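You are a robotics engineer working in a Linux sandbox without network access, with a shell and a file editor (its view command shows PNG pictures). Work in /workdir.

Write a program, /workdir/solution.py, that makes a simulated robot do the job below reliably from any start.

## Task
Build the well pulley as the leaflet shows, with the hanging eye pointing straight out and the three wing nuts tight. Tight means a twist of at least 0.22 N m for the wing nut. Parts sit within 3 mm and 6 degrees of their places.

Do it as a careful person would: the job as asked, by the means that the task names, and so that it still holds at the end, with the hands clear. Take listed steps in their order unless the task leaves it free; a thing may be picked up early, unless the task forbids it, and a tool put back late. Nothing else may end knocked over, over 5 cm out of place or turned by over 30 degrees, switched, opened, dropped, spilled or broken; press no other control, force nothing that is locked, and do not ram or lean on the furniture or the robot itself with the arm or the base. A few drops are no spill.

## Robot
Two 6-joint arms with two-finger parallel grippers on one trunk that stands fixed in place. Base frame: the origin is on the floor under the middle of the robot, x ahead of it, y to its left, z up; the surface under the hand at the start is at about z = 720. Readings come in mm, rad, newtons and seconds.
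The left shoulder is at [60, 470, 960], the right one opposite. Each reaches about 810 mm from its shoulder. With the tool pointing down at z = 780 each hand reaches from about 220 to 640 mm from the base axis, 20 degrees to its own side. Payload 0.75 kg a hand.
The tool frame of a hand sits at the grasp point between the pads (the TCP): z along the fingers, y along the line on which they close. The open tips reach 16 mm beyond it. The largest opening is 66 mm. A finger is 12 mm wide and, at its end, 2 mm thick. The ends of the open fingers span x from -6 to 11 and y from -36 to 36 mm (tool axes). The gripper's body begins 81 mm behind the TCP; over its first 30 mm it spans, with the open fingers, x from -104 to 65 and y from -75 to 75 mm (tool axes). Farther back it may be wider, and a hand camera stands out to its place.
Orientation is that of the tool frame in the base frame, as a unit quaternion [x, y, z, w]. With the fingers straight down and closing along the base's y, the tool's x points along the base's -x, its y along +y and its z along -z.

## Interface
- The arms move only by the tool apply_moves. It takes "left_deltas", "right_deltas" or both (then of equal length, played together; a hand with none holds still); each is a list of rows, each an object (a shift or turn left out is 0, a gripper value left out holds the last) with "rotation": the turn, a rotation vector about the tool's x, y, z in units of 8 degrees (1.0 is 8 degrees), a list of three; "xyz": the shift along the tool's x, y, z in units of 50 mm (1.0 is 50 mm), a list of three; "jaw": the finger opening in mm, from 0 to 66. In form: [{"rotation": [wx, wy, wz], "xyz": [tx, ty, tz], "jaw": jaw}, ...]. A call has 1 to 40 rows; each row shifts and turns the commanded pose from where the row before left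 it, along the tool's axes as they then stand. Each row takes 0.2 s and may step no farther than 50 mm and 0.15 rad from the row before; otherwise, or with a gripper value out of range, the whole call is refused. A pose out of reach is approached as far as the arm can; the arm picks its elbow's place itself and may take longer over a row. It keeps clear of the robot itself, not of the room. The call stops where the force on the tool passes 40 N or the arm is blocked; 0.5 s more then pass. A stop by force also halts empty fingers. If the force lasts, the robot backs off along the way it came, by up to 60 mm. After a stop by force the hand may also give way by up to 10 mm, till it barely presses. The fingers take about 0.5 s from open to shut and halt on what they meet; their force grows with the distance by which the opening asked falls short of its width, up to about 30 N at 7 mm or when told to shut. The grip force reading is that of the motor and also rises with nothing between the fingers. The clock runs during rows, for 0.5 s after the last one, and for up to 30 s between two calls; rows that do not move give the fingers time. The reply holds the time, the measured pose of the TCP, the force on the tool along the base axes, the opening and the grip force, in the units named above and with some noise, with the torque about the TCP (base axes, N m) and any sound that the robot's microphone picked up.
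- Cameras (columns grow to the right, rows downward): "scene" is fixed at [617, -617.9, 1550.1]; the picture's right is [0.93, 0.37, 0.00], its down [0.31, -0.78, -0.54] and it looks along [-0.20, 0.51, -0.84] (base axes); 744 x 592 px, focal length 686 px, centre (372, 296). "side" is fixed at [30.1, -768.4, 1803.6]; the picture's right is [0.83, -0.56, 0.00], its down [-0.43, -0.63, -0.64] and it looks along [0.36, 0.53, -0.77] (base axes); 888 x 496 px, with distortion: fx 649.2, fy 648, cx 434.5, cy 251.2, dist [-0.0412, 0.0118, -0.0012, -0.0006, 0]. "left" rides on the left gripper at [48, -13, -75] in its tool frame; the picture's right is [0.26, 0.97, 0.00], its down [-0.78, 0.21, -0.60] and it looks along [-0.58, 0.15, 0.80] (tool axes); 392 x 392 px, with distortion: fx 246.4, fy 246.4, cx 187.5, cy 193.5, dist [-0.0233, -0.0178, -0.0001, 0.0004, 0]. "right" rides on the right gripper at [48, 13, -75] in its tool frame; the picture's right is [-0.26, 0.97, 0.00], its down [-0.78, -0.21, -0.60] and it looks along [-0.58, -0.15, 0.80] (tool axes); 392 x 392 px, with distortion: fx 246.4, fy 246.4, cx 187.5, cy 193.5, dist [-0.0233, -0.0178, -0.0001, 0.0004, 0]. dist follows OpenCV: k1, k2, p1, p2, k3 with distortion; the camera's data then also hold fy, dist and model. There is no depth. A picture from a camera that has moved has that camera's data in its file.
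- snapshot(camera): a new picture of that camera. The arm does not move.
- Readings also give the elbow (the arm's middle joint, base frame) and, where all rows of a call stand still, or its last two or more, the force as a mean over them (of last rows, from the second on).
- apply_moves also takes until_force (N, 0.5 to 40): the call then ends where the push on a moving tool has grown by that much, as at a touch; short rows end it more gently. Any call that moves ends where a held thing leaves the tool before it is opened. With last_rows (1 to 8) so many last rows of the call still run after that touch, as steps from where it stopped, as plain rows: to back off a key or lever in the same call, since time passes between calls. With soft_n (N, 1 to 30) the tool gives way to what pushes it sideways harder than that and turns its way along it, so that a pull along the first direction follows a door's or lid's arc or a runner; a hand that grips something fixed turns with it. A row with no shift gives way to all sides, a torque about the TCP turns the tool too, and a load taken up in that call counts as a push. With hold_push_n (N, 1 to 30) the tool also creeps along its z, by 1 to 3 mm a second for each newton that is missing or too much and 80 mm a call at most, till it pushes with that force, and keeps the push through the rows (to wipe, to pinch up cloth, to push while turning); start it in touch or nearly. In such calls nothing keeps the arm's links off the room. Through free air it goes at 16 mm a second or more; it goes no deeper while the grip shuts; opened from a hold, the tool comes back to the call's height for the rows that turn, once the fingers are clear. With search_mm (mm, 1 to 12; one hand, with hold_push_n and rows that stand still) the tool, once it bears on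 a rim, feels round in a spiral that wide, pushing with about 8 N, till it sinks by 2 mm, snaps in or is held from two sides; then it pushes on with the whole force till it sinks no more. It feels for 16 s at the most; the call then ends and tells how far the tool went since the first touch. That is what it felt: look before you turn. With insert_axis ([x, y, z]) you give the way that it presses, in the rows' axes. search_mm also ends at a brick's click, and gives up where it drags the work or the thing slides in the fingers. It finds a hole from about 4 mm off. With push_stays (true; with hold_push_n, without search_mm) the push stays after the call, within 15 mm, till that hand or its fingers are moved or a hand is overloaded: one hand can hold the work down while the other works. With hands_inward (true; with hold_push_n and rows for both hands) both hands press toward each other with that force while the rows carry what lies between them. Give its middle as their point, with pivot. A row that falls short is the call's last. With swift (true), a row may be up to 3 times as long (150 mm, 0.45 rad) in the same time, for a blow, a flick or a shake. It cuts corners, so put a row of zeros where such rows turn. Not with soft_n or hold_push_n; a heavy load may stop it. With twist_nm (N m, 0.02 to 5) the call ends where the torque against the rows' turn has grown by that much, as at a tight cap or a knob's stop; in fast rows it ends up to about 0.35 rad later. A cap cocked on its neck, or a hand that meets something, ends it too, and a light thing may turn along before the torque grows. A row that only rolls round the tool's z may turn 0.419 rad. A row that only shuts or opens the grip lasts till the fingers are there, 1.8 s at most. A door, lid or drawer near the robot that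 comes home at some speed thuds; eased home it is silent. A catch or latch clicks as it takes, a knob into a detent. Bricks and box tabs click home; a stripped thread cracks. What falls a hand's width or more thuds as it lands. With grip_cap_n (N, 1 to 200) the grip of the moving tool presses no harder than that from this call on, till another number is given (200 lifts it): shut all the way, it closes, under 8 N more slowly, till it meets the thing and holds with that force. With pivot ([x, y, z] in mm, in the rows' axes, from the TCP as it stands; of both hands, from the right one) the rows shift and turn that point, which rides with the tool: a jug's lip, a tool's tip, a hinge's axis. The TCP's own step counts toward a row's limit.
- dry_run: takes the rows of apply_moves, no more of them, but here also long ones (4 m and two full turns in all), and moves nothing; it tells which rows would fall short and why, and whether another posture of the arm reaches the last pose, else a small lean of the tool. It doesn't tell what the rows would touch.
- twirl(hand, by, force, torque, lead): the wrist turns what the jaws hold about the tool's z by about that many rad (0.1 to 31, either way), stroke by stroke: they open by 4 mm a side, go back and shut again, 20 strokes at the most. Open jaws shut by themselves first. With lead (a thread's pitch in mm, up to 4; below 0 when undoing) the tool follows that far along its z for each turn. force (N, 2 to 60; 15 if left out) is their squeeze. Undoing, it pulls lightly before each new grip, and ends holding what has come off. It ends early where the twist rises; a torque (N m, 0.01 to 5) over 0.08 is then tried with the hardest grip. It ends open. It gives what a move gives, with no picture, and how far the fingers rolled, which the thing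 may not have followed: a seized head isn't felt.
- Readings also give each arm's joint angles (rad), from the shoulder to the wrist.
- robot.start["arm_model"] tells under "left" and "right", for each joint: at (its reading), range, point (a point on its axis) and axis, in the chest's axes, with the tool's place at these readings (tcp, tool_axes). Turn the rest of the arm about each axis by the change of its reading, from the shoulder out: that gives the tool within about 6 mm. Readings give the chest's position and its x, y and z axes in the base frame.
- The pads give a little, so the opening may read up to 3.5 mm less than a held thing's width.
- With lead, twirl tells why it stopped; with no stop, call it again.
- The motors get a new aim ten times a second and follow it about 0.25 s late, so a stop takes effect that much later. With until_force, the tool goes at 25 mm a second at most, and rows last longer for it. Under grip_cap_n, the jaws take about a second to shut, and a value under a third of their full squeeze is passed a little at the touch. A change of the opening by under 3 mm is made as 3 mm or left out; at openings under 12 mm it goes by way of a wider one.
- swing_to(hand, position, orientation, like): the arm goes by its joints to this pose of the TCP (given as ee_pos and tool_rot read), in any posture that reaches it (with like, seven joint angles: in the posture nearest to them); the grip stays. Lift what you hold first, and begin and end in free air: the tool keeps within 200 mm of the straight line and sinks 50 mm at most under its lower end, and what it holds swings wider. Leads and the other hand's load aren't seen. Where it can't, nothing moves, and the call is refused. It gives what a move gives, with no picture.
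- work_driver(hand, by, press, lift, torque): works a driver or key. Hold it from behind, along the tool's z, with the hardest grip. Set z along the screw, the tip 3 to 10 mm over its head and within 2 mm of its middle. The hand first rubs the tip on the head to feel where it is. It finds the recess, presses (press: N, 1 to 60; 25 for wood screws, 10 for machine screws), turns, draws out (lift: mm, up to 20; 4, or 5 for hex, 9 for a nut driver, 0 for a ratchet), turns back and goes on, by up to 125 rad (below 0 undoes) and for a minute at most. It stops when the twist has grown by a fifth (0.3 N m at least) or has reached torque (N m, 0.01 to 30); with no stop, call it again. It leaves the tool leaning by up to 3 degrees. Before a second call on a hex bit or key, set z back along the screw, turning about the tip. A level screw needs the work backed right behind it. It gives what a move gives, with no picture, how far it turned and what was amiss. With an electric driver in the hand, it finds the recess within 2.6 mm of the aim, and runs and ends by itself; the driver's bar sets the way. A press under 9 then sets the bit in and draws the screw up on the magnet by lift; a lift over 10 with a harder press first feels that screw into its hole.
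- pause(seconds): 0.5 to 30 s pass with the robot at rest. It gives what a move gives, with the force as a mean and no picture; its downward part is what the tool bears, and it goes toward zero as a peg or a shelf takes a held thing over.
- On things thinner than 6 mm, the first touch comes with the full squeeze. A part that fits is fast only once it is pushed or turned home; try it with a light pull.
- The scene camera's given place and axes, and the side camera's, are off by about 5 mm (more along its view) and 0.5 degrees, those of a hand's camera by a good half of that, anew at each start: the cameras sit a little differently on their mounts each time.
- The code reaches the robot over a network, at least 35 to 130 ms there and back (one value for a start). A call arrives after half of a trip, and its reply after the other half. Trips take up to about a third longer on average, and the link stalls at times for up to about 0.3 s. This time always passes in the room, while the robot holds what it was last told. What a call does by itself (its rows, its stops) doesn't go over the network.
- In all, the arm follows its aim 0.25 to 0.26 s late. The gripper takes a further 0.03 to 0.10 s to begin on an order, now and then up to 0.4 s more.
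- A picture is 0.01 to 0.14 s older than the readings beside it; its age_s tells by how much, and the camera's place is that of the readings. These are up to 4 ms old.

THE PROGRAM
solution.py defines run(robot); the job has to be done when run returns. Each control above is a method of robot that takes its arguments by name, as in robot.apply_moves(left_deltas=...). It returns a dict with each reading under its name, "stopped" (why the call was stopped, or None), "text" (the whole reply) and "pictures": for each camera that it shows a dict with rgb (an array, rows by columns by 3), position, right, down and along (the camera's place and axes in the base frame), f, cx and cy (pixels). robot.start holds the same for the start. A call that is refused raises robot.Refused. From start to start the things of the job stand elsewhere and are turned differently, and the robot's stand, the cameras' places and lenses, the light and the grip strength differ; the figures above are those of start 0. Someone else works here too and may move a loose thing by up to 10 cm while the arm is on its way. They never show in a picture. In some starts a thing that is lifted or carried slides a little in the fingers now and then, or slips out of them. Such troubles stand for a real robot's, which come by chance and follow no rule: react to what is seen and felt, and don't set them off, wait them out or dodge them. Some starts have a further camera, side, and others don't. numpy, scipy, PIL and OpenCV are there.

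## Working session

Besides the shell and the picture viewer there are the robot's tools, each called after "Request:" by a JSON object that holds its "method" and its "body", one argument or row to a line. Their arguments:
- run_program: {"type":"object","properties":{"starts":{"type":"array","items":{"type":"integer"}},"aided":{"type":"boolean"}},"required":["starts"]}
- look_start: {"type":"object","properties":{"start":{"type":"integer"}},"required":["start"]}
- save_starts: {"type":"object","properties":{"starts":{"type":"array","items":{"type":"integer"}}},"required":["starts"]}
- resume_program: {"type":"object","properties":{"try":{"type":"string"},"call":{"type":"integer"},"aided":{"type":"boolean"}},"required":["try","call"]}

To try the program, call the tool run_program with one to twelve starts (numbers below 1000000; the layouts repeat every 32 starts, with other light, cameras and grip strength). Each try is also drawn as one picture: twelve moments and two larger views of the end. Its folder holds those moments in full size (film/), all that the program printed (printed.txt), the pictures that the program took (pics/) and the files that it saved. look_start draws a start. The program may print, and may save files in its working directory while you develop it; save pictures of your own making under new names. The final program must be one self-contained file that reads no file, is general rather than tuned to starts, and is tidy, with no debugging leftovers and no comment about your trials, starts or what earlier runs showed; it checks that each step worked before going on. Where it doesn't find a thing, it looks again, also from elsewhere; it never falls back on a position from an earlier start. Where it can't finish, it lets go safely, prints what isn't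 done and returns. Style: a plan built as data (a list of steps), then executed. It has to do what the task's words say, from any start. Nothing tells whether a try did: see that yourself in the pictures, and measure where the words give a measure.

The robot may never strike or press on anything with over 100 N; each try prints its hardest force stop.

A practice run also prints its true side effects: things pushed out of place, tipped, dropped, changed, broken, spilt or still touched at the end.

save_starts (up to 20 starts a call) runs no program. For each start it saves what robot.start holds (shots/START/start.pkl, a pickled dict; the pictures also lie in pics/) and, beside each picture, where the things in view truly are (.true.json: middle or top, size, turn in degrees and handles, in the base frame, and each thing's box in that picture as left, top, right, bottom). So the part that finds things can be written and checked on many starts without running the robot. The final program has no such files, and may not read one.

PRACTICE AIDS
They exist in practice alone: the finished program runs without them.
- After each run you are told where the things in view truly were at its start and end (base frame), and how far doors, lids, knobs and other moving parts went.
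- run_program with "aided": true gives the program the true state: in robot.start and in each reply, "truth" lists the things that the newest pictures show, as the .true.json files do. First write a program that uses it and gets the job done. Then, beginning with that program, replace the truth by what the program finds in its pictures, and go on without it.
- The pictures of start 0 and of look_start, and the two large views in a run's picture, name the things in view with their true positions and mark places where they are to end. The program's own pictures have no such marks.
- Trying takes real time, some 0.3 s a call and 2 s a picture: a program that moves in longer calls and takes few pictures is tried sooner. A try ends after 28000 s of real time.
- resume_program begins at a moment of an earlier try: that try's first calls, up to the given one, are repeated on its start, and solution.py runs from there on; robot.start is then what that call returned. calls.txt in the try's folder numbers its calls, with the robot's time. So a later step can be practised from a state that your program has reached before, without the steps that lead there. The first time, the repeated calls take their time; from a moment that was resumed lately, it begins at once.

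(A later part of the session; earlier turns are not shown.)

```bash
cd /workdir; ls; ls src dev exp tmp runs; wc -l src/*.py dev/*.py exp/*.py
```

```text
dev
exp
pics
runs
shots
solution.py
src
start0
tmp
truth_all.txt
dev:
an1.py
build.py
cal1.py
fit0.py
harness.py
kin.py
lib.py
mk.sh
ortho0.py
rv.py
sub.py
t1.py
vis0.py

exp:
e1.py
e2.py
e3.py
e4.py
e5.py

runs:
003_start3
004_start3
005_start3
005_start36
006_start21
006_start3
006_start4
007_start21
008_start21
009_start21
010_start21
011_start21

src:
p1_geometry.py
p2_arm.py
p3_vision.py
p4_motion.py
p5_planning.py
p7_actions.py

tmp:
a.png
b1798512264
b1798512425
b1798512627
b1798513101
b1798513662
b1798513724
cal21.pkl
cal3.pkl
cal4.pkl
core.py
leaf.png
m0.png
m1.png
m2.png
m3.png
m4.png
t1_21.pkl
truths.py
x.py
  297 src/p1_geometry.py
  126 src/p2_arm.py
  350 src/p3_vision.py
  188 src/p4_motion.py
  199 src/p5_planning.py
  186 src/p7_actions.py
   15 dev/an1.py
    7 dev/build.py
   38 dev/cal1.py
   78 dev/fit0.py
  100 dev/harness.py
   30 dev/kin.py
   31 dev/lib.py
   26 dev/ortho0.py
    8 dev/rv.py
    8 dev/sub.py
   21 dev/t1.py
   92 dev/vis0.py
   24 exp/e1.py
   15 exp/e2.py
   23 exp/e3.py
   23 exp/e4.py
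   12 exp/e5.py
 1897 total
```

```bash
cd /workdir; cat src/p1_geometry.py src/p2_arm.py
```

```text
"""Builds the well pulley with two arms.

The hand cameras fit the outlines of known shapes. One Kalman filter holds the places of all things and the
errors of both arms, so that every picture also calibrates the arm that took it. Lengths are in mm, angles in rad.
"""
import os

os.environ.setdefault("OPENBLAS_NUM_THREADS", "1")

from dataclasses import dataclass

import cv2
import numpy as np
from scipy.spatial import ConvexHull, cKDTree

cv2.setNumThreads(1)

# ---------------------------------------------------------------------------------------------------- geometry

DEG = np.pi / 180
X, Y, Z = np.eye(3)
TABLE = 720.0
norm = np.linalg.norm


def vec(*values):
    return np.array(values, float)


def unit(v):
    return v / np.maximum(norm(v, axis=-1, keepdims=True), 1e-12)


def cross(a, b):
    return a[..., [1, 2, 0]] * b[..., [2, 0, 1]] - a[..., [2, 0, 1]] * b[..., [1, 2, 0]]


def skew(v):
    return np.array([[0, -v[2], v[1]], [v[2], 0, -v[0]], [-v[1], v[0], 0]])


def rot(v):
    """The rotation matrix of a rotation vector."""
    return cv2.Rodrigues(np.array(v, float))[0]


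def rotvec(R):
    """The rotation vector of a rotation matrix."""
    w = vec(R[2, 1] - R[1, 2], R[0, 2] - R[2, 0], R[1, 0] - R[0, 1]) / 2
    sine, cosine = norm(w), (np.trace(R) - 1) / 2
    if sine < 1e-4:
        return w if cosine > 0 else cv2.Rodrigues(R)[0].ravel()
    return w * np.arctan2(sine, cosine) / sine


def wrap(angle, period=2 * np.pi):
    return (angle + period / 2) % period - period / 2


def heading(v):
    return np.arctan2(v[1], v[0])


def level(angle):
    return vec(np.cos(angle), np.sin(angle), 0)


def between(a, b):
    return np.arctan2(norm(cross(a, b)), a @ b)


def swing(a, b):
    """The shortest rotation that takes direction a to direction b."""
    axis = cross(a, b)
    if norm(axis) < 1e-9:
        axis = cross(a, X if abs(a[0]) < 0.9 else Y)
    return rot(unit(axis) * between(a, b))


def quaternion_matrix(quat):
    x, y, z, w = unit(vec(*quat))
    return np.eye(3) + 2 * w * skew((x, y, z)) + 2 * skew((x, y, z)) @ skew((x, y, z))


@dataclass(frozen=True)
class Pose:
    """A frame, or a stack of frames."""
    p: np.ndarray
    R: np.ndarray

    def __matmul__(self, other):
        return Pose(self.p + (self.R @ other.p[..., None])[..., 0], self.R @ other.R)

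    def __getitem__(self, index):
        return Pose(self.p[index], self.R[index])

    def inv(self):
        return Pose(-self.R.T @ self.p, self.R.T)

    def out(self, points):
        """Points of this frame in the outer frame."""
        return points @ self.R.T + self.p

    def into(self, points):
        return (points - self.p) @ self.R

    def shifted(self, by):
        return Pose(self.p + by, self.R)

    def turned(self, R, about=None):
        about = self.p if about is None else about
        return Pose(about + R @ (self.p - about), R @ self.R)

    def nudged(self, twist):
        return Pose(self.p + twist[:3], rot(twist[3:]) @ self.R)

    def toward(self, other, share):
        return Pose(self.p + (other.p - self.p) * share, rot(rotvec(other.R @ self.R.T) * share) @ self.R)

    @property
    def axis(self):
        return self.R[..., 2]

    @property
    def yaw(self):
        return heading(self.R[:, 0])

    @property
    def tilt(self):
        return between(self.axis, Z)


def flat(p, yaw=0.0):
    return Pose(vec(*p), rot(Z * yaw))


def stack(poses):
    return Pose(np.array([pose.p for pose in poses]), np.array([pose.R for pose in poses]))


def box(size, centre):
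    return vec(*centre) + np.array([(i, j, k) for i in (-1, 1) for j in (-1, 1) for k in (-1, 1)]) * vec(*size) / 2


def lathe(profile, at=(0, 0), sides=24):
    """The corners of a solid of revolution with this (radius, height) profile."""
    a = np.arange(sides) * 2 * np.pi / sides
    grow = 2 / (1 + np.cos(np.pi / sides))
    return np.vstack([np.c_[at[0] + grow * r * np.cos(a), at[1] + grow * r * np.sin(a), np.full(sides, z)]
                      for r, z in profile])


def rod(a, b, radius, sides=8):
    a, b = vec(*a), vec(*b)
    return Pose(a, swing(Z, unit(b - a))).out(lathe([(radius, 0), (radius, norm(b - a))], sides=sides))


def circle(centre, radius, step=1.5):
    """Points and tangents along a level circle."""
    a = np.linspace(0, 2 * np.pi, max(14, int(2 * np.pi * radius / step)), endpoint=False)
    return (vec(*centre) + radius * np.c_[np.cos(a), np.sin(a), 0 * a], np.c_[-np.sin(a), np.cos(a), 0 * a])


def line(a, b, step=1.5):
    a, b = vec(*a), vec(*b)
    n = max(1, int(norm(b - a) / step))
    return a + np.outer((np.arange(n) + 0.5) / n, b - a), np.tile(unit(b - a), (n, 1))


class Shape:
    """A rigid shape: convex solids, round holes (centre, radius, facing) and round wires (curve, radius).

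    `fillers` are further solids that hide and collide but have no outline of their own; `hollows` are solids
    that have an outline but hide nothing.
    """

    def __init__(self, solids, holes=(), wires=(), fillers=(), hollows=(), step=1.5):
        self.corners = np.vstack([*solids, *fillers, *hollows])
        self.centre = (self.corners.max(0) + self.corners.min(0)) / 2
        self.radius = norm(self.corners - self.centre, axis=1).max()
        self.solids = [*solids, *fillers]
        planes = [np.unique(ConvexHull(solid).equations.round(4), axis=0) for solid in self.solids]
        self.planes = np.vstack(planes)
        self.first_plane = np.cumsum([0] + [len(p) for p in planes[:-1]])
        rows = [row for solid in (*solids, *hollows) for row in self._edges(solid, step)]
        for centre, radius, facing in holes:
            points, tangents = circle(centre, radius, min(step, 1.5))
            rows += [(p, t, Z * facing, Z * 0, 2 * np.pi * radius / len(points)) for p, t in zip(points, tangents)]
        self.points, self.tangents, self.face_a, self.face_b, self.lengths = map(np.array, zip(*rows))
        self.rim = ~self.face_b.any(1)
        self.crease = (self.face_a * self.face_b).sum(1) < 0.6
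        self.wires = wires
        cloud = np.vstack([self.corners, *([row[0] for row in self._edges(solid, 2 * step)] for solid in self.solids)])
        self.cloud = cloud[np.unique(np.rint(cloud / min(2 * step, 5)), axis=0, return_index=True)[1]]

    @staticmethod
    def _edges(solid, step):
        hull = ConvexHull(solid)
        for i, triangle in enumerate(hull.simplices):
            for k, j in enumerate(hull.neighbors[i]):
                a, b = hull.equations[i, :3], hull.equations[j, :3]
                if j > i and a @ b < 0.99999:
                    ends = solid[np.delete(triangle, k)]
                    points, tangents = line(*ends, step)
                    yield from ((p, t, a, b, norm(ends[1] - ends[0]) / len(points)) for p, t in zip(points, tangents))

    def distance(self, points):
        """About how far points lie outside the shape; below zero inside."""
        heights = points @ self.planes[:, :3].T + self.planes[:, 3]
        return np.maximum.reduceat(heights, self.first_plane, axis=1).min(1)

    def hides(self, points, eye, grow=-0.15):
        """Which points the shape hides from an eye."""
        hidden = np.zeros(len(points), bool)
        way = eye - points
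        along = np.clip(((self.centre - points) * way).sum(1) / (way * way).sum(1), 0, 1)
        near = norm(points + way * along[:, None] - self.centre, axis=1) < self.radius + max(grow, 0)
        if near.any():
            heights = points[near] @ self.planes[:, :3].T + self.planes[:, 3] - grow
            slopes = way[near] @ self.planes[:, :3].T
            meets = -heights / np.where(slopes == 0, 1e-9, slopes)
            enters = np.maximum.reduceat(np.where(slopes < 0, meets, 0), self.first_plane, axis=1)
            leaves = np.minimum.reduceat(np.where(slopes >= 0, meets, 1), self.first_plane, axis=1)
            hidden[near] = (np.maximum(enters, 0) < np.minimum(leaves, 1)).any(1)
        return hidden

    def outline(self, eye):
        """The edges that an eye sees: points, tangents, outward directions (zero on creases) and lengths."""
        sight = eye - self.points
        a, b = (sight * self.face_a).sum(1) > 0, (sight * self.face_b).sum(1) > 0
        i = np.flatnonzero(np.where(self.rim, a, (a != b) | (a & self.crease)))
        outward = (self.face_a[i] + self.face_b[i]) * ((a != b) & ~self.rim)[i, None]
        parts = [(self.points[i], self.tangents[i], outward, self.lengths[i])]
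        for (points, tangents), radius in self.wires:
            side = unit(cross(tangents, eye - points))
            lengths = np.full(len(points), norm(points[1] - points[0]))
            parts += [(points + s * radius * side, tangents, s * side, lengths) for s in (-1, 1)]
        parts = [np.concatenate(column) for column in zip(*parts)]
        seen = ~self.hides(parts[0], eye, -0.4 if self.wires else -0.15)
        return [column[seen] for column in parts]


# ------------------------------------------------------------------------------------------------------- the kit

PITCH = 75.0          # from stud to stud
STUD_TOP = 55.0       # heights over the foot of the studded strap
PLATE = 4.0
EYE_REACH = 44.0      # from the axis of the eye's tube to the middle of its ring
WING = [(6.0, 1.5), (8.5, 1.5), (16.5, 7.0), (20.0, 14.0), (18.0, 19.0), (13.5, 20.0), (10.0, 17.0), (6.0, 9.0)]


def tube(radius, length, bore):
    return Shape([lathe([(radius, 0), (radius, length)])], [((0, 0, length), bore, 1), ((0, 0, 0), bore, -1)])


def ring_of_rods(centre, radius, thickness, count):
    corners = [vec(*centre) + radius * level(a) for a in np.linspace(0, 2 * np.pi, count + 1)]
    return [rod(a, b, thickness, 6) for a, b in zip(corners, corners[1:])]


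def wheel_shape():
    ends = np.linspace(0, 2 * np.pi, 17)
    rim = [np.array([r * level(a) + Z * z for r in (44.9, 56) for a in pair for z in (0, 26)])
           for pair in zip(ends, ends[1:])]
    spokes = [(level(a) * 16 + Z * 13, level(a) * 43 + Z * 13) for a in np.arange(4) * np.pi / 2]
    holes = [((0, 0, z), r, facing) for z, facing in ((26, 1), (0, -1)) for r in (8.8, 44)]
    return Shape([lathe([(14.5, 0), (14.5, 26)])], holes, [(line(a, b, 3), 3.5) for a, b in spokes],
                 rim + [rod(a, b, 3.3, 6) for a, b in spokes], [lathe([(56, 0), (56, 26)], sides=48)], step=3)


def peg(x, y, radius, top):
    return lathe([(radius, 9), (radius, top)], (x, y), 10)


SHAPES = {
    "mat": Shape([box((270, 160, 5), (0, 0, 2.5))], step=6),
    "parts board": Shape([box((180, 210, 9), (0, 0, 4.5))], step=5, fillers=[
        *(peg(x, -72, 3, 15) for x in (-58, 0, 58)), peg(-58, -5, 3.2, 25), peg(-58, 65, 3.2, 25), peg(0, 65, 3.2, 25),
        *(solid for x in (0, 58) for solid in (box((9, 36, 8), (x, -5, 13)), peg(x, -5, 3.2, 20.5)))]),
    "wheel board": Shape([box((220, 210, 9), (0, 0, 4.5))], step=5, fillers=[
        peg(45, 0, 5, 19), *(box((56, 8, 8), (-70, y, 13)) for y in (-50, 50))]),
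    "leaflet": Shape([np.array([(x, y, z) for x in (-210, 210) for y, z in ((0, 0), (96, 265), (193, 0))])], step=8),
    "studded strap": Shape([box((180, 44, PLATE), (0, 0, PLATE / 2))] + [
        lathe([(4, PLATE), (4, STUD_TOP - 1), (3.2, STUD_TOP)], (x, 0), 16) for x in (-PITCH, 0, PITCH)], step=2),
    "drilled strap": Shape([box((180, 44, PLATE), (0, 0, PLATE / 2))], [
        ((x, 0, z), 5, facing) for x in (-PITCH, 0, PITCH) for z, facing in ((PLATE, 1), (0, -1))], step=2),
    "washer": tube(14, 4, 4.8),
    "bush": tube(8, 27, 4.8),
    "sleeve": tube(8, 35, 4.8),
    "wheel": wheel_shape(),
    "eye": Shape([lathe([(10, 0), (10, 35)])], [((0, 0, 35), 5, 1), ((0, 0, 0), 5, -1)],
                 [(circle((EYE_REACH, 0, 17.5), 20.3, 2.5), 3.7), (line((11, 0, 17.5), (20, 0, 17.5), 2), 4)],
                 ring_of_rods((EYE_REACH, 0, 17.5), 20.3, 3.3, 12) + [rod((9, 0, 17.5), (22, 0, 17.5), 3.7)]),
    "nut": Shape([lathe([(8, 0), (7.2, 10)])] + [
        np.array([(s * x, y, z) for x, z in WING for y in (-1.6, 1.6)]) for s in (-1, 1)],
        [((0, 0, 10), 4.3, 1), ((0, 0, 0), 4.3, -1)]),
}


# ------------------------------------------------------------------------------------------------------ the arms

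DOWN = np.diag([-1.0, 1.0, -1.0])


def hand_axes(yaw, tilt=0.0, lean=0.0):
    """Fingers down with the camera looking along yaw; tilt lifts the tips that way, lean lifts them to the left."""
    return rot(Z * yaw) @ rot(-Y * tilt) @ rot(X * lean) @ DOWN


def finger_solids(side):
    """One finger of the shut gripper in tool axes."""
    blade = [(-1.5, 0, 16), (8, 0, 16), (-1.5, 2, 16), (8, 2, 16), (-17, 0, -52), (22, 0, -52),
             (-17, 22, -52), (22, 22, -52)]
    root = box((42, 34, 38), (3, 17, -62))
    return [np.array(blade, float) * (1, side, 1), root * (1, side, 1)]


FINGERS = {side: Shape(finger_solids(side)) for side in (-1, 1)}
BODY = Shape([box((56, 150, 32), (0, 0, -96)), box((50, 70, 45), (40, 0, -103)), box((90, 56, 55), (-60, 0, -122)),
              rod((0, 0, -110), (0, 0, -235), 42)], step=8)


class Arm:
    """The geometry of one arm. Joints: waist, shoulder, elbow, forearm roll, wrist pitch, wrist roll."""

    LOW = vec(-2.6, -0.9, 0.26, -2.9, 0.25, -2.98)
    HIGH = vec(2.6, 1.39, 2.7, 2.9, 2.12, 2.98)
    # How far each error of the arm is expected to lie from zero.
    SPREAD = np.r_[vec(0.8, 0.5, 0.6, 2.2, 1.5, 3.0) * DEG,      # joint offsets
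                   vec(0.3, 0.3, 0.3) * DEG,                      # sag of shoulder, elbow and wrist
                   1.5, 1.5, 1.0, vec(0.15, 0.15) * DEG,          # place and lean of the base
                   1.0, 1.0,                                      # lengths of the links
                   vec(0.4, 0.4, 0.4), vec(0.1, 0.1, 0.1) * DEG,  # what is left, which changes as the arm moves
                   vec(2, 2, 2), vec(0.3, 0.3, 0.3) * DEG]        # the camera on its mount
    REST, MOUNT = slice(16, 22), slice(22, 28)

    def __init__(self, start, name):
        model = start["arm_model"][name]
        points = np.array(model["point"])
        self.name = name
        self.shoulder = vec(*start["chest position"]) + points[1] @ np.array(start["chest axes"])
        self.upper, self.fore = norm(points[3] - points[1]), norm(points[5] - points[3])
        self.palm = norm(model["tcp"] - points[5])
        self.mount = self.read(start).inv() @ camera_pose(start["pictures"][name])
        self.errors = np.zeros(len(self.SPREAD))

    def read(self, reply):
        return Pose(vec(*reply[f"{self.name}_ee_pos"]), quaternion_matrix(reply[f"{self.name}_tool_rot"]))

    def chain(self, q):
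        """The tool's pose, and a point on and the direction of each joint's axis."""
        waist = rot(Z * q[0])
        upper, fore = waist @ rot(Y * q[1]), waist @ rot(Y * (q[1] + q[2]))
        pitched = fore @ rot(Z * q[3]) @ rot(Y * q[4])
        elbow = self.shoulder + self.upper * upper[:, 2]
        wrist = elbow + self.fore * fore[:, 2]
        tool = Pose(wrist + self.palm * pitched[:, 2], pitched @ rot(Z * q[5]))
        return (tool, np.array([self.shoulder, self.shoulder, elbow, wrist, wrist, wrist]),
                np.array([Z, waist[:, 1], waist[:, 1], fore[:, 2], pitched[:, 1], pitched[:, 2]]))

    def forward(self, q):
        return self.chain(q)[0]

    def inverse(self, tool):
        """The joints that the readings would show at this pose; out of reach, the elbow comes out straight."""
        x, y, z = np.moveaxis(tool.p - self.palm * tool.axis - self.shoulder, -1, 0)
        cosine = (x * x + y * y + z * z - self.upper ** 2 - self.fore ** 2) / (2 * self.upper * self.fore)
        waist, elbow = np.arctan2(y, x), np.arccos(np.clip(cosine, -1, 1))
        shoulder = (np.arctan2(np.hypot(x, y), z)
                    - np.arctan2(self.fore * np.sin(elbow), self.upper + self.fore * np.cos(elbow)))
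        side = np.stack([-np.sin(waist), np.cos(waist), 0 * x], -1)
        fore = np.sin(shoulder + elbow)[..., None] * cross(side, Z) + np.cos(shoulder + elbow)[..., None] * Z
        W = np.stack([cross(side, fore), side, fore], -2) @ tool.R
        return np.stack([waist, shoulder, elbow, np.arctan2(W[..., 1, 2], W[..., 0, 2]),
                         np.arccos(np.clip(W[..., 2, 2], -1, 1)), np.arctan2(W[..., 2, 1], -W[..., 2, 0])], -1)

    @staticmethod
    def load(q):
        """Gravity's torque on shoulder, elbow and wrist, as shares of the greatest."""
        wrist = np.sin(q[1] + q[2]) * np.cos(q[4]) + np.cos(q[1] + q[2]) * np.sin(q[4]) * np.cos(q[3])
        elbow = 0.8 * np.sin(q[1] + q[2]) + 0.2 * wrist
        return vec(0.6 * np.sin(q[1]) + 0.4 * elbow, elbow, wrist)

    def offsets(self, q):
        offsets = self.errors[:6].copy()
        offsets[[1, 2, 4]] += self.errors[6:9] * self.load(q)
        return offsets

    def true(self, q, twists=False):
        """Where the tool truly is at these readings; with twists, also how that changes with each error."""
        tool, points, axes = self.chain(q + self.offsets(q))
        joints = np.vstack([cross(axes, tool.p - points).T, axes.T])
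        small = np.zeros((6, 13))
        small[:3, :3] = np.eye(3)
        small[:, 3:5] = np.vstack([-skew(tool.p - self.shoulder), np.eye(3)])[:, :2]
        small[:3, 5], small[:3, 6] = unit(points[2] - points[1]), axes[3]
        small[:, 7:] = np.eye(6)
        tool = tool.nudged(small @ self.errors[9:22])
        return (tool, np.hstack([joints, joints[:, [1, 2, 4]] * self.load(q), small])) if twists else tool

    def true_mount(self):
        return self.mount.nudged(self.errors[self.MOUNT])

    def solve(self, tool):
        """The readings at which the tool truly has this pose."""
        aim = tool
        for _ in range(3):
            q = self.inverse(aim)
            q = q - self.offsets(q)
            aim = tool @ self.true(q).inv() @ aim if q[2] > 0.1 else aim
        return q

    def reaches(self, q):
        return bool(np.all(q >= self.LOW) and np.all(q <= self.HIGH))

    def strain(self, tools):
        """How awkward each pose of a stack is for the arm; infinite where it has no room left to correct itself."""
        q = self.inverse(tools) - self.errors[:6]
        within = ((q > self.LOW + vec(0, 0, 0.13, 0.3, 0.07, 0.12)) & (q < self.HIGH - vec(0, 0.02, 0.1, 0.3, 0.1, 0.12)))
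        over = np.maximum(0, np.stack([1.5 * (0.7 - q[..., 2]), 2.5 * (0.55 - q[..., 4]), 2 * (q[..., 4] - 1.8),
                                       0.6 * (np.abs(q[..., 3]) - 1.3), 0.3 * (np.abs(q[..., 5]) - 1.6)]))
        tilts = np.arccos(np.clip(-tools.axis[..., 2], -1, 1))
        return np.where(within.all(-1), (tilts / (45 * DEG)) ** 2 + over.sum(0), np.inf)
```

```bash
cd /workdir; cat src/p3_vision.py src/p4_motion.py
```

```text
# ------------------------------------------------------------------------------------------------------ pictures

BINS = 8


def camera_pose(picture):
    u, _, v = np.linalg.svd(np.array([picture["right"], picture["down"], picture["along"]], float).T)
    return Pose(vec(*picture["position"]), u @ v)


def sample(image, pixels, how=cv2.INTER_LINEAR):
    """The image's values at a rows x columns x 2 array of pixel positions; zero outside."""
    return cv2.remap(image, pixels.astype(np.float32), None, how)


class View:
    """A picture, with the state of the arms when it was taken."""

    def __init__(self, name, picture, joints, jaws):
        self.name, self.joints, self.jaws = name, joints, jaws
        self.pose = camera_pose(picture)
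        self.f = vec(picture["f"], picture.get("fy", picture["f"]))
        self.middle = vec(picture["cx"], picture["cy"]) - 0.5
        self.dist = vec(*picture.get("dist", np.zeros(5)))
        self.rgb = np.asarray(picture["rgb"])[..., :3]
        smooth = cv2.GaussianBlur(self.rgb.astype(np.float32), (0, 0), 0.8)
        logs = np.log(smooth + 14)
        # Lightness, warmth and redness; the last two hardly change in a shadow.
        self.colour = np.dstack([np.sqrt(smooth.mean(2) + 12) / 8, 1.2 * (logs[..., 0] - logs[..., 2]),
                                 1.2 * (logs[..., 0] - logs[..., 1])])
        self.free = np.zeros(self.rgb.shape[:2], np.uint8)
        self.free[2:-2, 2:-2] = 1
        self._ridges = None

    def pixels(self, points):
        local = self.pose.into(points)
        xy = local[..., :2] / np.maximum(local[..., 2:], 1e-2)
        r2 = np.minimum((xy * xy).sum(-1, keepdims=True), 1.6)
        k1, k2, p1, p2, k3 = self.dist
        slant = 2 * (xy @ vec(p2, p1))[..., None]
        return self.f * (xy * (1 + r2 * (k1 + r2 * (k2 + r2 * k3)) + slant) + r2 * vec(p2, p1)) + self.middle

    def gradients(self, points):
        """How column and row change with the place of each point: n x 2 x 3."""
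        local = self.pose.into(points)
        g = np.zeros((len(points), 2, 3))
        g[:, 0, 0] = g[:, 1, 1] = 1
        g[:, :, 2] = -local[:, :2] / local[:, 2:]
        return (g * self.f[:, None] / local[:, 2, None, None]) @ self.pose.R.T

    def shows(self, points):
        """Which points lie in the picture, and not behind the hand's own fingers."""
        u = np.rint(np.clip(self.pixels(points), 0, vec(*self.free.shape[::-1]) - 1)).astype(int)
        return (self.free[u[..., 1], u[..., 0]] > 0) & (self.pose.into(points)[..., 2] > 20)

    def ridges(self):
        """How strong an edge of each direction is at each pixel, from 0 to 1."""
        if self._ridges is None:
            gx, gy = (cv2.Sobel(self.colour, -1, *order, scale=1 / 8) for order in ((1, 0), (0, 1)))
            xx, xy, yy = (gx * gx).sum(2), (gx * gy).sum(2), (gy * gy).sum(2)
            total = xx + yy + 1e-9
            strength = np.clip((np.sqrt(total) - 0.012) / 0.05, 0, 1)
            self._ridges = np.array([
                strength * ((xx * c * c + 2 * xy * c * s + yy * s * s) / total) ** 3
                for c, s, _ in map(level, np.arange(BINS) * np.pi / BINS)], np.float32)
        return self._ridges

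    def edge_support(self, pixels, normals):
        """The strength of an edge with each normal at pixel positions (... x n x 2)."""
        height, width = self.free.shape
        bins = np.rint(np.arctan2(normals[:, 1], normals[:, 0]) * BINS / np.pi).astype(int) % BINS
        column = np.clip(pixels[..., 0] + 0.5, 0, width - 1).astype(int)
        row = np.clip(pixels[..., 1] + 0.5, 0, height - 1).astype(int)
        return self.ridges()[bins, row, column]

    def nearest_edges(self, pixels, normals, reach):
        """How far along each normal the nearest clear edge lies, how clear it is, and its step in lightness."""
        steps = np.arange(-reach - 1, reach + 1.01, 0.5)
        grid = pixels[:, None] + steps[:, None] * normals[:, None]
        sideways = (normals[:, ::-1] * (-1, 1))[:, None]
        profile = sum(sample(self.colour, grid + k * sideways) for k in (-1, 0, 1)) / 3
        slopes = profile[:, 2:] - profile[:, :-2]
        size, steps = norm(slopes, axis=2), steps[1:-1]
        inner = size[:, 1:-1]
        peaks = (inner > size[:, 2:]) & (inner >= size[:, :-2]) & (sample(self.free, grid[:, 2:-2], 0) > 0)
        scores = peaks * np.sqrt(np.minimum(inner, 0.15)) * np.exp(-0.5 * (steps[1:-1] / (0.8 * reach)) ** 2)
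        i, j = np.arange(len(pixels)), scores.argmax(1) + 1
        before, at, after = size[i, j - 1], size[i, j], size[i, j + 1]
        offsets = steps[j] + np.clip(0.25 * (before - after) / np.minimum(before - 2 * at + after, -1e-9), -0.5, 0.5)
        return offsets, np.clip((at - 0.015) / 0.05, 0, 1) * (scores.max(1) > 0), slopes[i, j, 0]


@dataclass
class Edges:
    """The outline of one thing in one picture."""
    points: np.ndarray
    pixels: np.ndarray
    normals: np.ndarray
    gradients: np.ndarray
    outer: np.ndarray
    weights: np.ndarray


def edges_in(view, shape, pose, hiders=()):
    """The edges of a shape that a view should show; hiders are (shape, pose) pairs that may be in the way."""
    points, tangents, outward, lengths = shape.outline(pose.into(view.pose.p))
    points = pose.out(points)
    keep = view.shows(points)
    for other, where in hiders:
        if keep.any():
            keep[keep] = ~other.hides(where.into(points[keep]), where.into(view.pose.p), 0.6)
    points = points[keep]
    gradients = view.gradients(points)
    along = np.einsum("nij,nj->ni", gradients, tangents[keep] @ pose.R.T)
    normals = unit(along)[:, ::-1] * (-1, 1)
    side = np.einsum("ni,nij,nj->n", normals, gradients, outward[keep] @ pose.R.T)
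    normals[side < 0] *= -1
    return Edges(points, view.pixels(points), normals, gradients, side != 0, norm(along, axis=1) * lengths[keep])


# --------------------------------------------------------------------------------------------------- the tracker

class Thing:
    """Something in the room. Its pose is kept in the axes of its holder: a hand, another thing or none."""

    def __init__(self, kind, slot):
        self.kind, self.shape, self.slot = kind, SHAPES[kind], slot
        self.pose = None
        self.holder = None
        self.support = 0.0     # the share of its outline that the last pictures bore out
        self.shown = 0.0       # the length of that outline in pixels


def twist_about_origin(centre):
    """Turns a shift and a turn about a centre into the same motion about the origin."""
    return np.block([[np.eye(3), skew(centre)], [np.zeros((3, 3)), np.eye(3)]])


class Tracker:
    """An iterated Kalman filter over the errors of the arms and the poses of the things."""

    CORRELATION = 25.0     # edge pixels that count as one measurement
    EDGE_NOISE = 0.4

    def __init__(self, arms, kinds):
        self.arms = arms
        width = len(Arm.SPREAD)
        self.arm_slots = {name: slice(i * width, (i + 1) * width) for i, name in enumerate(arms)}
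        # Blur makes light areas look larger, by an amount of each camera's own.
        self.glow_slots = {name: 2 * width + i for i, name in enumerate(arms)}
        self.glow = dict.fromkeys(arms, 0.0)
        first = 2 * width + 2
        self.things = [Thing(kind, slice(first + 6 * i, first + 6 * i + 6)) for i, kind in enumerate(kinds)]
        self.cov = np.diag(np.r_[Arm.SPREAD, Arm.SPREAD, 0.4, 0.4, np.ones(6 * len(kinds))] ** 2)

    def known(self):
        return [thing for thing in self.things if thing.pose is not None]

    def pose_of(self, thing, joints):
        holder = thing.holder
        if holder is None:
            return thing.pose
        return (holder.true(joints[holder.name]) if isinstance(holder, Arm) else self.pose_of(holder, joints)) @ thing.pose

    def put(self, thing, pose, spread, holder=None):
        """Starts a thing's estimate afresh; spread holds the doubts in its three shifts and three turns."""
        thing.pose, thing.holder = pose, holder
        self.cov[thing.slot, :] = self.cov[:, thing.slot] = 0
        self.cov[thing.slot, thing.slot] = np.diag(vec(*spread) ** 2)

    def doubt(self, thing, spread):
        self.cov[thing.slot, thing.slot] += np.diag(vec(*spread) ** 2)

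    def arm_moved(self, name, travel):
        """What was learnt about the arm's error at one place fades with the way that it has gone (mm)."""
        keep = np.exp(-travel / 80)
        first = self.arm_slots[name].start
        rest = slice(first + Arm.REST.start, first + Arm.REST.stop)
        self.arms[name].errors[Arm.REST] *= keep
        self.cov[rest, :] *= keep
        self.cov[:, rest] *= keep
        self.cov[rest, rest] += np.diag(Arm.SPREAD[Arm.REST] ** 2) * (1 - keep * keep)

    def _tool_twists(self, name, q):
        tool, columns = self.arms[name].true(q, twists=True)
        twists = np.zeros((6, len(self.cov)))
        first = self.arm_slots[name].start
        twists[:, first:first + columns.shape[1]] = twist_about_origin(tool.p) @ columns
        return tool, twists

    def aim(self, view):
        """Puts a hand's view where its camera truly is; returns how that changes with the filter's state."""
        tool, twists = self._tool_twists(view.name, view.joints[view.name])
        view.pose = tool @ self.arms[view.name].true_mount()
        last = self.arm_slots[view.name].stop
        twists[:, last - 6:last] = twist_about_origin(view.pose.p) @ np.kron(np.eye(2), tool.R)
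        return twists

    def _thing_twists(self, thing, joints):
        holder = thing.holder
        if holder is None:
            frame, twists = flat(Z * 0), np.zeros((6, len(self.cov)))
        elif isinstance(holder, Arm):
            frame, twists = self._tool_twists(holder.name, joints[holder.name])
        else:
            frame, twists = self._thing_twists(holder, joints)
        pose = frame @ thing.pose
        twists[:, thing.slot] = twist_about_origin(pose.out(thing.shape.centre)) @ np.kron(np.eye(2), frame.R)
        return pose, twists

    def _apply(self, change):
        for name, arm in self.arms.items():
            arm.errors += change[self.arm_slots[name]]
            self.glow[name] += change[self.glow_slots[name]]
        for thing in self.known():
            twist = change[thing.slot]
            thing.pose = thing.pose.turned(rot(twist[3:]), thing.pose.out(thing.shape.centre)).shifted(twist[:3])

    def fingers(self, name, view):
        tool = self.arms[name].true(view.joints[name])
        return [(shape, tool.shifted(tool.R[:, 1] * side * view.jaws[name] / 2)) for side, shape in FINGERS.items()]

    def mask_fingers(self, view):
        self.aim(view)
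        covered = np.zeros_like(view.free)
        for shape, pose in self.fingers(view.name, view):
            for solid in shape.solids:
                points = np.linspace(solid[:, None], solid[None], 9).reshape(-1, 3)
                points = pose.out(points)
                points = points[view.pose.into(points)[:, 2] > 4]
                if len(points):
                    outline = cv2.convexHull(np.clip(view.pixels(points), -3000, 3000).astype(np.int32))
                    cv2.fillConvexPoly(covered, outline, 1)
        dark = cv2.morphologyEx((view.colour[..., 0] < 1.05).astype(np.uint8), cv2.MORPH_OPEN, np.ones((3, 3)))
        covered |= cv2.dilate(covered, np.ones((11, 11))) & dark
        view.free &= 1 - cv2.dilate(covered, np.ones((5, 5)))

    def hiders(self, view, but=None):
        pairs = [(thing.shape, self.pose_of(thing, view.joints)) for thing in self.known() if thing is not but]
        return pairs + [pair for name in self.arms if name != view.name for pair in self.fingers(name, view)]

    def _outlines(self, views, things):
        """For each view and thing: the edges, and how they move with the filter's state."""
        found = []
        for view in views:
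            camera = self.aim(view)
            hiders = self.hiders(view)
            own = {id(thing): i for i, thing in enumerate(self.known())}
            for thing in things:
                pose, twists = self._thing_twists(thing, view.joints)
                centre = view.pose.into(pose.out(thing.shape.centre))
                if norm(centre) - thing.shape.radius > 380 or centre[2] + thing.shape.radius < 0.6 * norm(centre):
                    continue
                others = [pair for i, pair in enumerate(hiders) if i != own[id(thing)]]
                edges = edges_in(view, thing.shape, pose, others)
                if edges.weights.sum() > 25:
                    found.append((view, thing, edges, twists - camera))
        return found

    @staticmethod
    def _pixel_twists(edges):
        """How each edge point moves in the picture with a motion about the origin: n x 2 x 6."""
        return np.concatenate([edges.gradients, cross(edges.points[:, None], edges.gradients)], axis=2)

    def _search(self, outlines):
        """The change of state that lays the outlines best on edges, along the three most doubtful directions."""
        values, vectors = np.linalg.eigh(self.cov)
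        root = vectors * np.sqrt(np.maximum(values, 0))
        picked = [np.arange(len(edges.points))[::1 + len(edges.points) // 90] for _, _, edges, _ in outlines]
        moves = [self._pixel_twists(edges)[i] @ (twists @ root) for (_, _, edges, twists), i in zip(outlines, picked)]
        across = np.vstack([np.einsum("ni,nik->nk", edges.normals[i], move)
                            for (_, _, edges, _), i, move in zip(outlines, picked, moves)])
        _, sizes, directions = np.linalg.svd(across / np.sqrt(len(across)), full_matrices=False)
        if sizes[0] < 0.9:
            return np.zeros(len(root)), sizes[0]
        counts = np.clip(np.ceil(sizes[:3] * 2.8 / 1.2), 0, (16, 14, 6)).astype(int)
        grid = np.stack(np.meshgrid(*[np.linspace(-2.8, 2.8, 2 * n + 1) * (n > 0) for n in counts]), -1).reshape(-1, 3)
        grid = grid[norm(grid, axis=1) < 3.3]
        scores = np.zeros(len(grid))
        for (view, _, edges, _), i, move in zip(outlines, picked, moves):
            pixels = edges.pixels[i] + np.einsum("nik,gk->gni", move @ directions[:3].T, grid)
            scores += view.edge_support(pixels, edges.normals[i]).mean(1) * np.sqrt(edges.weights.sum())
        best = grid[np.argmax(scores * np.exp(-0.01 * (grid ** 2).sum(1)))]
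        return root @ (best @ directions[:3]), sizes[0]

    def _measure(self, outlines, reach):
        """The measured offsets of the outlines' points, with their weights and how they depend on the state."""
        rows = []
        for view, thing, edges, twists in outlines:
            offsets, clarity, lighter = view.nearest_edges(edges.pixels, edges.normals, reach)
            weights = edges.weights / self.CORRELATION / self.EDGE_NOISE ** 2
            pairs = cKDTree(edges.pixels).query_pairs(3.5, output_type="ndarray")
            apart = np.abs(((edges.pixels[pairs[:, 0]] - edges.pixels[pairs[:, 1]]) * edges.normals[pairs[:, 0]]).sum(1))
            weights[np.unique(pairs[apart > 1.2])] *= 0.25
            glow = -np.clip(lighter / 0.12, -1, 1)
            columns = np.c_[np.einsum("ni,nik->nk", edges.normals, self._pixel_twists(edges)), glow]
            states = np.vstack([twists, np.eye(1, len(self.cov), self.glow_slots[view.name])])
            rows.append((thing, offsets - glow * self.glow[view.name], clarity, weights, columns, states, edges))
        return rows

    def update(self, views, things=None):
        """Fits things (all known ones, unless named) to pictures. One that the pictures don't bear out is left."""
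        things = self.known() if things is None else list(things)
        for thing in things:
            thing.support = thing.shown = 0.0
        while things:
            saved = ([arm.errors.copy() for arm in self.arms.values()], dict(self.glow),
                     [thing.pose for thing in self.things])
            cov = self._fit(views, things)
            doubted = [thing for thing in things if thing.shown > 0 and thing.support < 0.3]
            if not doubted:
                self.cov = cov
                break
            for arm, errors in zip(self.arms.values(), saved[0]):
                arm.errors = errors
            self.glow = saved[1]
            for thing, pose in zip(self.things, saved[2]):
                thing.pose = pose
            things = [thing for thing in things if thing not in doubted]
        for view in views:
            self.aim(view)

    def _fit(self, views, things):
        outlines = self._outlines(views, things)
        if not outlines:
            return self.cov
        total, doubt = self._search(outlines)
        self._apply(total)
        for reach in [8, 6] * bool(doubt > 6) + [5, 4] * bool(doubt > 2) + [3, 2, 2]:
            rows = self._measure(self._outlines(views, things), reach)
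            change = np.zeros(len(total))
            for _ in range(4):
                information, pull = np.zeros_like(self.cov), np.zeros(len(total))
                for _, offsets, clarity, weights, columns, states, _ in rows:
                    misfit = (offsets - columns @ (states @ change)) / (0.4 * reach)
                    weighted = columns.T * (weights * clarity / (1 + misfit ** 2) ** 2 * (2 / reach) ** 2)
                    information += states.T @ (weighted @ columns) @ states
                    pull += states.T @ (weighted @ offsets)
                cov = np.linalg.solve(np.eye(len(total)) + self.cov @ information, self.cov)
                change = cov @ (pull + information @ total) - total
            self._apply(change)
            total = total + change
        for thing in things:
            fits = [(edges.weights, clarity * (np.abs(offsets - columns @ (states @ change)) < 1.2))
                    for owner, offsets, clarity, _, columns, states, edges in rows if owner is thing]
            thing.shown = sum(lengths.sum() for lengths, _ in fits)
            thing.support = sum(lengths @ good for lengths, good in fits) / max(thing.shown, 1)
        return (cov + cov.T) / 2


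# -------------------------------------------------------------------------------------------------------- motion

class Trouble(Exception):
    """A step went wrong; the message says what was seen or felt."""


class Hand(Arm):
    """An arm with its command. Friction leaves each joint short of its aim, so the aim is made to lead it."""

    FRICTION = vec(0.14, 1.1, 0.45, 0.2, 0.2, 0.2) * DEG
    SCATTER = vec(0.03, 0.12, 0.08, 0.08, 0.06, 0.1) * DEG
    LEAST_STEP = vec(0.012, 0.05, 0.05, 0.04, 0.035, 0.1) * DEG

    def __init__(self, start, name):
        super().__init__(start, name)
        self.command = self.read(start)
        self.q = self.inverse(self.command)
        self.aim = self.q.copy()
        self.way = np.zeros(6)                              # the direction in which each joint was last sent
        self.drag = np.c_[np.zeros(6), self.FRICTION]       # for each joint: the lead's middle and its half width
        self.drag_cov = np.array([np.diag([(0.3 * DEG + 0.2 * f) ** 2, (0.2 * f) ** 2]) for f in self.FRICTION])
        self.width = start[f"{name}_grip_width"]
        self.force = vec(*start[f"{name}_ft_force"])
        self.torque = vec(*start[f"{name}_wrist_torque"])

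    @property
    def tool(self):
        return self.true(self.q)

    def lead(self, q, way):
        return self.drag[:, 0] + self.drag[:, 1] * way + vec(0, -0.8 * DEG * self.load(q)[0], 0, 0, 0, 0)

    def learn(self, sent, travel):
        """Learns the leads from where the joints that were sent have come to rest in free air."""
        misses = self.aim - self.q - self.lead(self.q, self.way)
        for j in np.flatnonzero(sent):
            cov, row = self.drag_cov[j], vec(1, self.way[j])
            cov[0, 0] += self.SCATTER[j] ** 2 * (0.7 + travel / 20)
            gain = cov @ row / (row @ cov @ row + self.SCATTER[j] ** 2)
            self.drag[j] += gain * np.clip(misses[j], -1.5 * DEG, 1.5 * DEG)
            cov -= np.outer(gain, row @ cov)
        self.drag[:, 1] = np.clip(self.drag[:, 1], 0.4 * self.FRICTION, 2 * self.FRICTION)

    def aims_for(self, path):
        """The aims that make the joints follow a path, and which joints it moves."""
        aims, aim, here, sent = [], self.aim, self.q.copy(), np.zeros(6, bool)
        for q in path:
            moves = np.abs(q - here) > self.LEAST_STEP
            self.way[moves] = np.sign(q - here)[moves]
            here[moves] = q[moves]
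            aim = np.where(moves, np.clip(q + self.lead(q, self.way), self.LOW - 0.04, self.HIGH + 0.025), aim)
            aims.append(aim)
            sent |= moves
        return aims, sent

    def rows_for(self, aims):
        """The rows that take the command through these aims."""
        rows = []
        for aim in aims:
            step = self.command.inv() @ self.forward(aim)
            roll_only = np.abs(aim - self.aim)[:5].max() < 1e-9
            count = int(max(norm(step.p) / 44, norm(rotvec(step.R)) / (0.41 if roll_only else 0.14))) + 1
            for between_aim in np.linspace(self.aim, aim, count + 1)[1:]:
                pose = self.forward(between_aim)
                step, self.command = self.command.inv() @ pose, pose
                rows.append({"xyz": (step.p / 50).round(6).tolist(),
                             "rotation": (rotvec(step.R) / (8 * DEG)).round(6).tolist()})
            self.aim = aim
        return rows

    def restart(self):
        """After a call that ended early, the command lies about where the tool is."""
        self.aim, self.way = self.q.copy(), np.zeros(6)
        self.command = self.forward(self.q)
        self.drag_cov[:, 0, 0] += (0.5 * self.FRICTION) ** 2

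    def correction(self, goal, point, slack):
        """Joints that bring a point of the tool to its place at goal, sparing the stiff joints where they can.

        Slack is the error that matters little: sideways, in height and in angle.
        """
        tool, twists = self.true(self.q, twists=True)
        jacobian = twists[:, :6].copy()
        jacobian[:3] -= skew(tool.R @ point) @ jacobian[3:]
        weights = 1 / np.repeat(slack, (2, 1, 3))
        error = np.r_[goal.out(point) - tool.out(point), rotvec(goal.R @ tool.R.T)] * weights
        jacobian *= weights[:, None]
        used = np.ones(6, bool)
        for _ in range(6):
            step = np.zeros(6)
            a = jacobian[:, used]
            step[used] = np.linalg.solve(a.T @ a + np.diag((6 * self.FRICTION[used] / DEG) ** 2), a.T @ error)
            least = self.LEAST_STEP * np.where(step * self.way < 0, vec(1.5, 3, 3, 1.5, 1.5, 2), 1.01)
            short = np.where(used, np.abs(step) / least, np.inf)
            if short.min() >= 1:
                break
            used[short.argmin()] = False
        return self.q + step * used


class Rig:
    """The robot with its two hands and what is known of the room."""

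    def __init__(self, robot, kinds):
        self.robot = robot
        self.hands = {name: Hand(robot.start, name) for name in ("left", "right")}
        self.left, self.right = self.hands.values()
        self.tracker = Tracker(self.hands, kinds)
        self.reply = robot.start

    def joints(self):
        return {name: hand.q for name, hand in self.hands.items()}

    def where(self, thing):
        return self.tracker.pose_of(thing, self.joints())

    def _note_joints(self, hand, q):
        before, after = hand.forward(hand.q), hand.forward(q)
        hand.q = q
        travel = norm(after.p - before.p) + 100 * norm(rotvec(after.R @ before.R.T))
        self.tracker.arm_moved(hand.name, travel)
        return travel

    def note(self, reply):
        self.reply = reply
        for name, hand in self.hands.items():
            hand.width = reply[f"{name}_grip_width"]
            hand.force, hand.torque = vec(*reply[f"{name}_ft_force"]), vec(*reply[f"{name}_wrist_torque"])
            hand.travel = self._note_joints(hand, hand.inverse(hand.read(reply)))

    def send(self, hand, rows, **options):
        for first in range(0, len(rows), 40):
            self.note(self.robot.apply_moves(**{f"{hand.name}_deltas": rows[first:first + 40]}, **options))
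            if self.reply["stopped"]:
                hand.restart()
                raise Trouble(f"the {hand.name} hand stopped: {self.reply['stopped']}")

    def follow(self, hand, path, jaw=None, rest=1, free=True):
        """Takes the joints along a path, a row for each of its points. In free air the leads are learnt."""
        aims, hand.sent = hand.aims_for(path)
        rows = hand.rows_for(aims) + [{} for _ in range(rest)]
        if jaw is not None:
            rows[0]["jaw"] = float(jaw)
        self.send(hand, rows)
        if free:
            hand.learn(hand.sent, hand.travel)

    def straight(self, hand, goal, pace=20.0, **options):
        """Takes the tool in a straight line to a true pose, at about pace mm a row."""
        start = hand.tool
        length = norm(goal.p - start.p) + 200 * norm(rotvec(goal.R @ start.R.T))
        self.follow(hand, [hand.solve(start.toward(goal, share)) for share in eased(length / pace)], **options)

    def settle(self, hand, goal, point=Z * 14, within=(0.4, 1.0), tries=8, free=True):
        """Corrects the tool till a point of it is within so many mm of its place, sideways and in height."""
        for attempt in range(tries + 1):
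            miss = hand.tool.out(point) - goal.out(point)
            turned = norm(rotvec(goal.R @ hand.tool.R.T))
            if norm(miss[:2]) < within[0] and abs(miss[2]) < within[1] and turned < 2 * DEG:
                return True
            if attempt < tries:
                self.follow(hand, [hand.correction(goal, point, (within[0] / 2, within[1], 0.8 * DEG))], free=free)
        return False

    def set_jaw(self, hand, width, **options):
        self.send(hand, [{"jaw": float(width)}, {}], **options)

    def view(self, hand):
        picture = self.robot.snapshot(camera=hand.name)["pictures"][hand.name]
        self._note_joints(hand, hand.inverse(camera_pose(picture) @ hand.mount.inv()))
        view = View(hand.name, picture, self.joints(), {name: each.width for name, each in self.hands.items()})
        self.tracker.mask_fingers(view)
        return view

    def look(self, hand, things=None):
        view = self.view(hand)
        self.tracker.update([view], things)
        return view


def eased(steps):
    """Shares of a way, from the first step to 1, with shorter steps at both ends."""
    if steps < 2.5:
        return np.linspace(0, 1, int(steps) + 2)[1:]
    t = np.linspace(0, 1, int(steps * 1.3) + 3)[1:]
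    return 0.4 * t + 0.6 * t * t * (3 - 2 * t)
```

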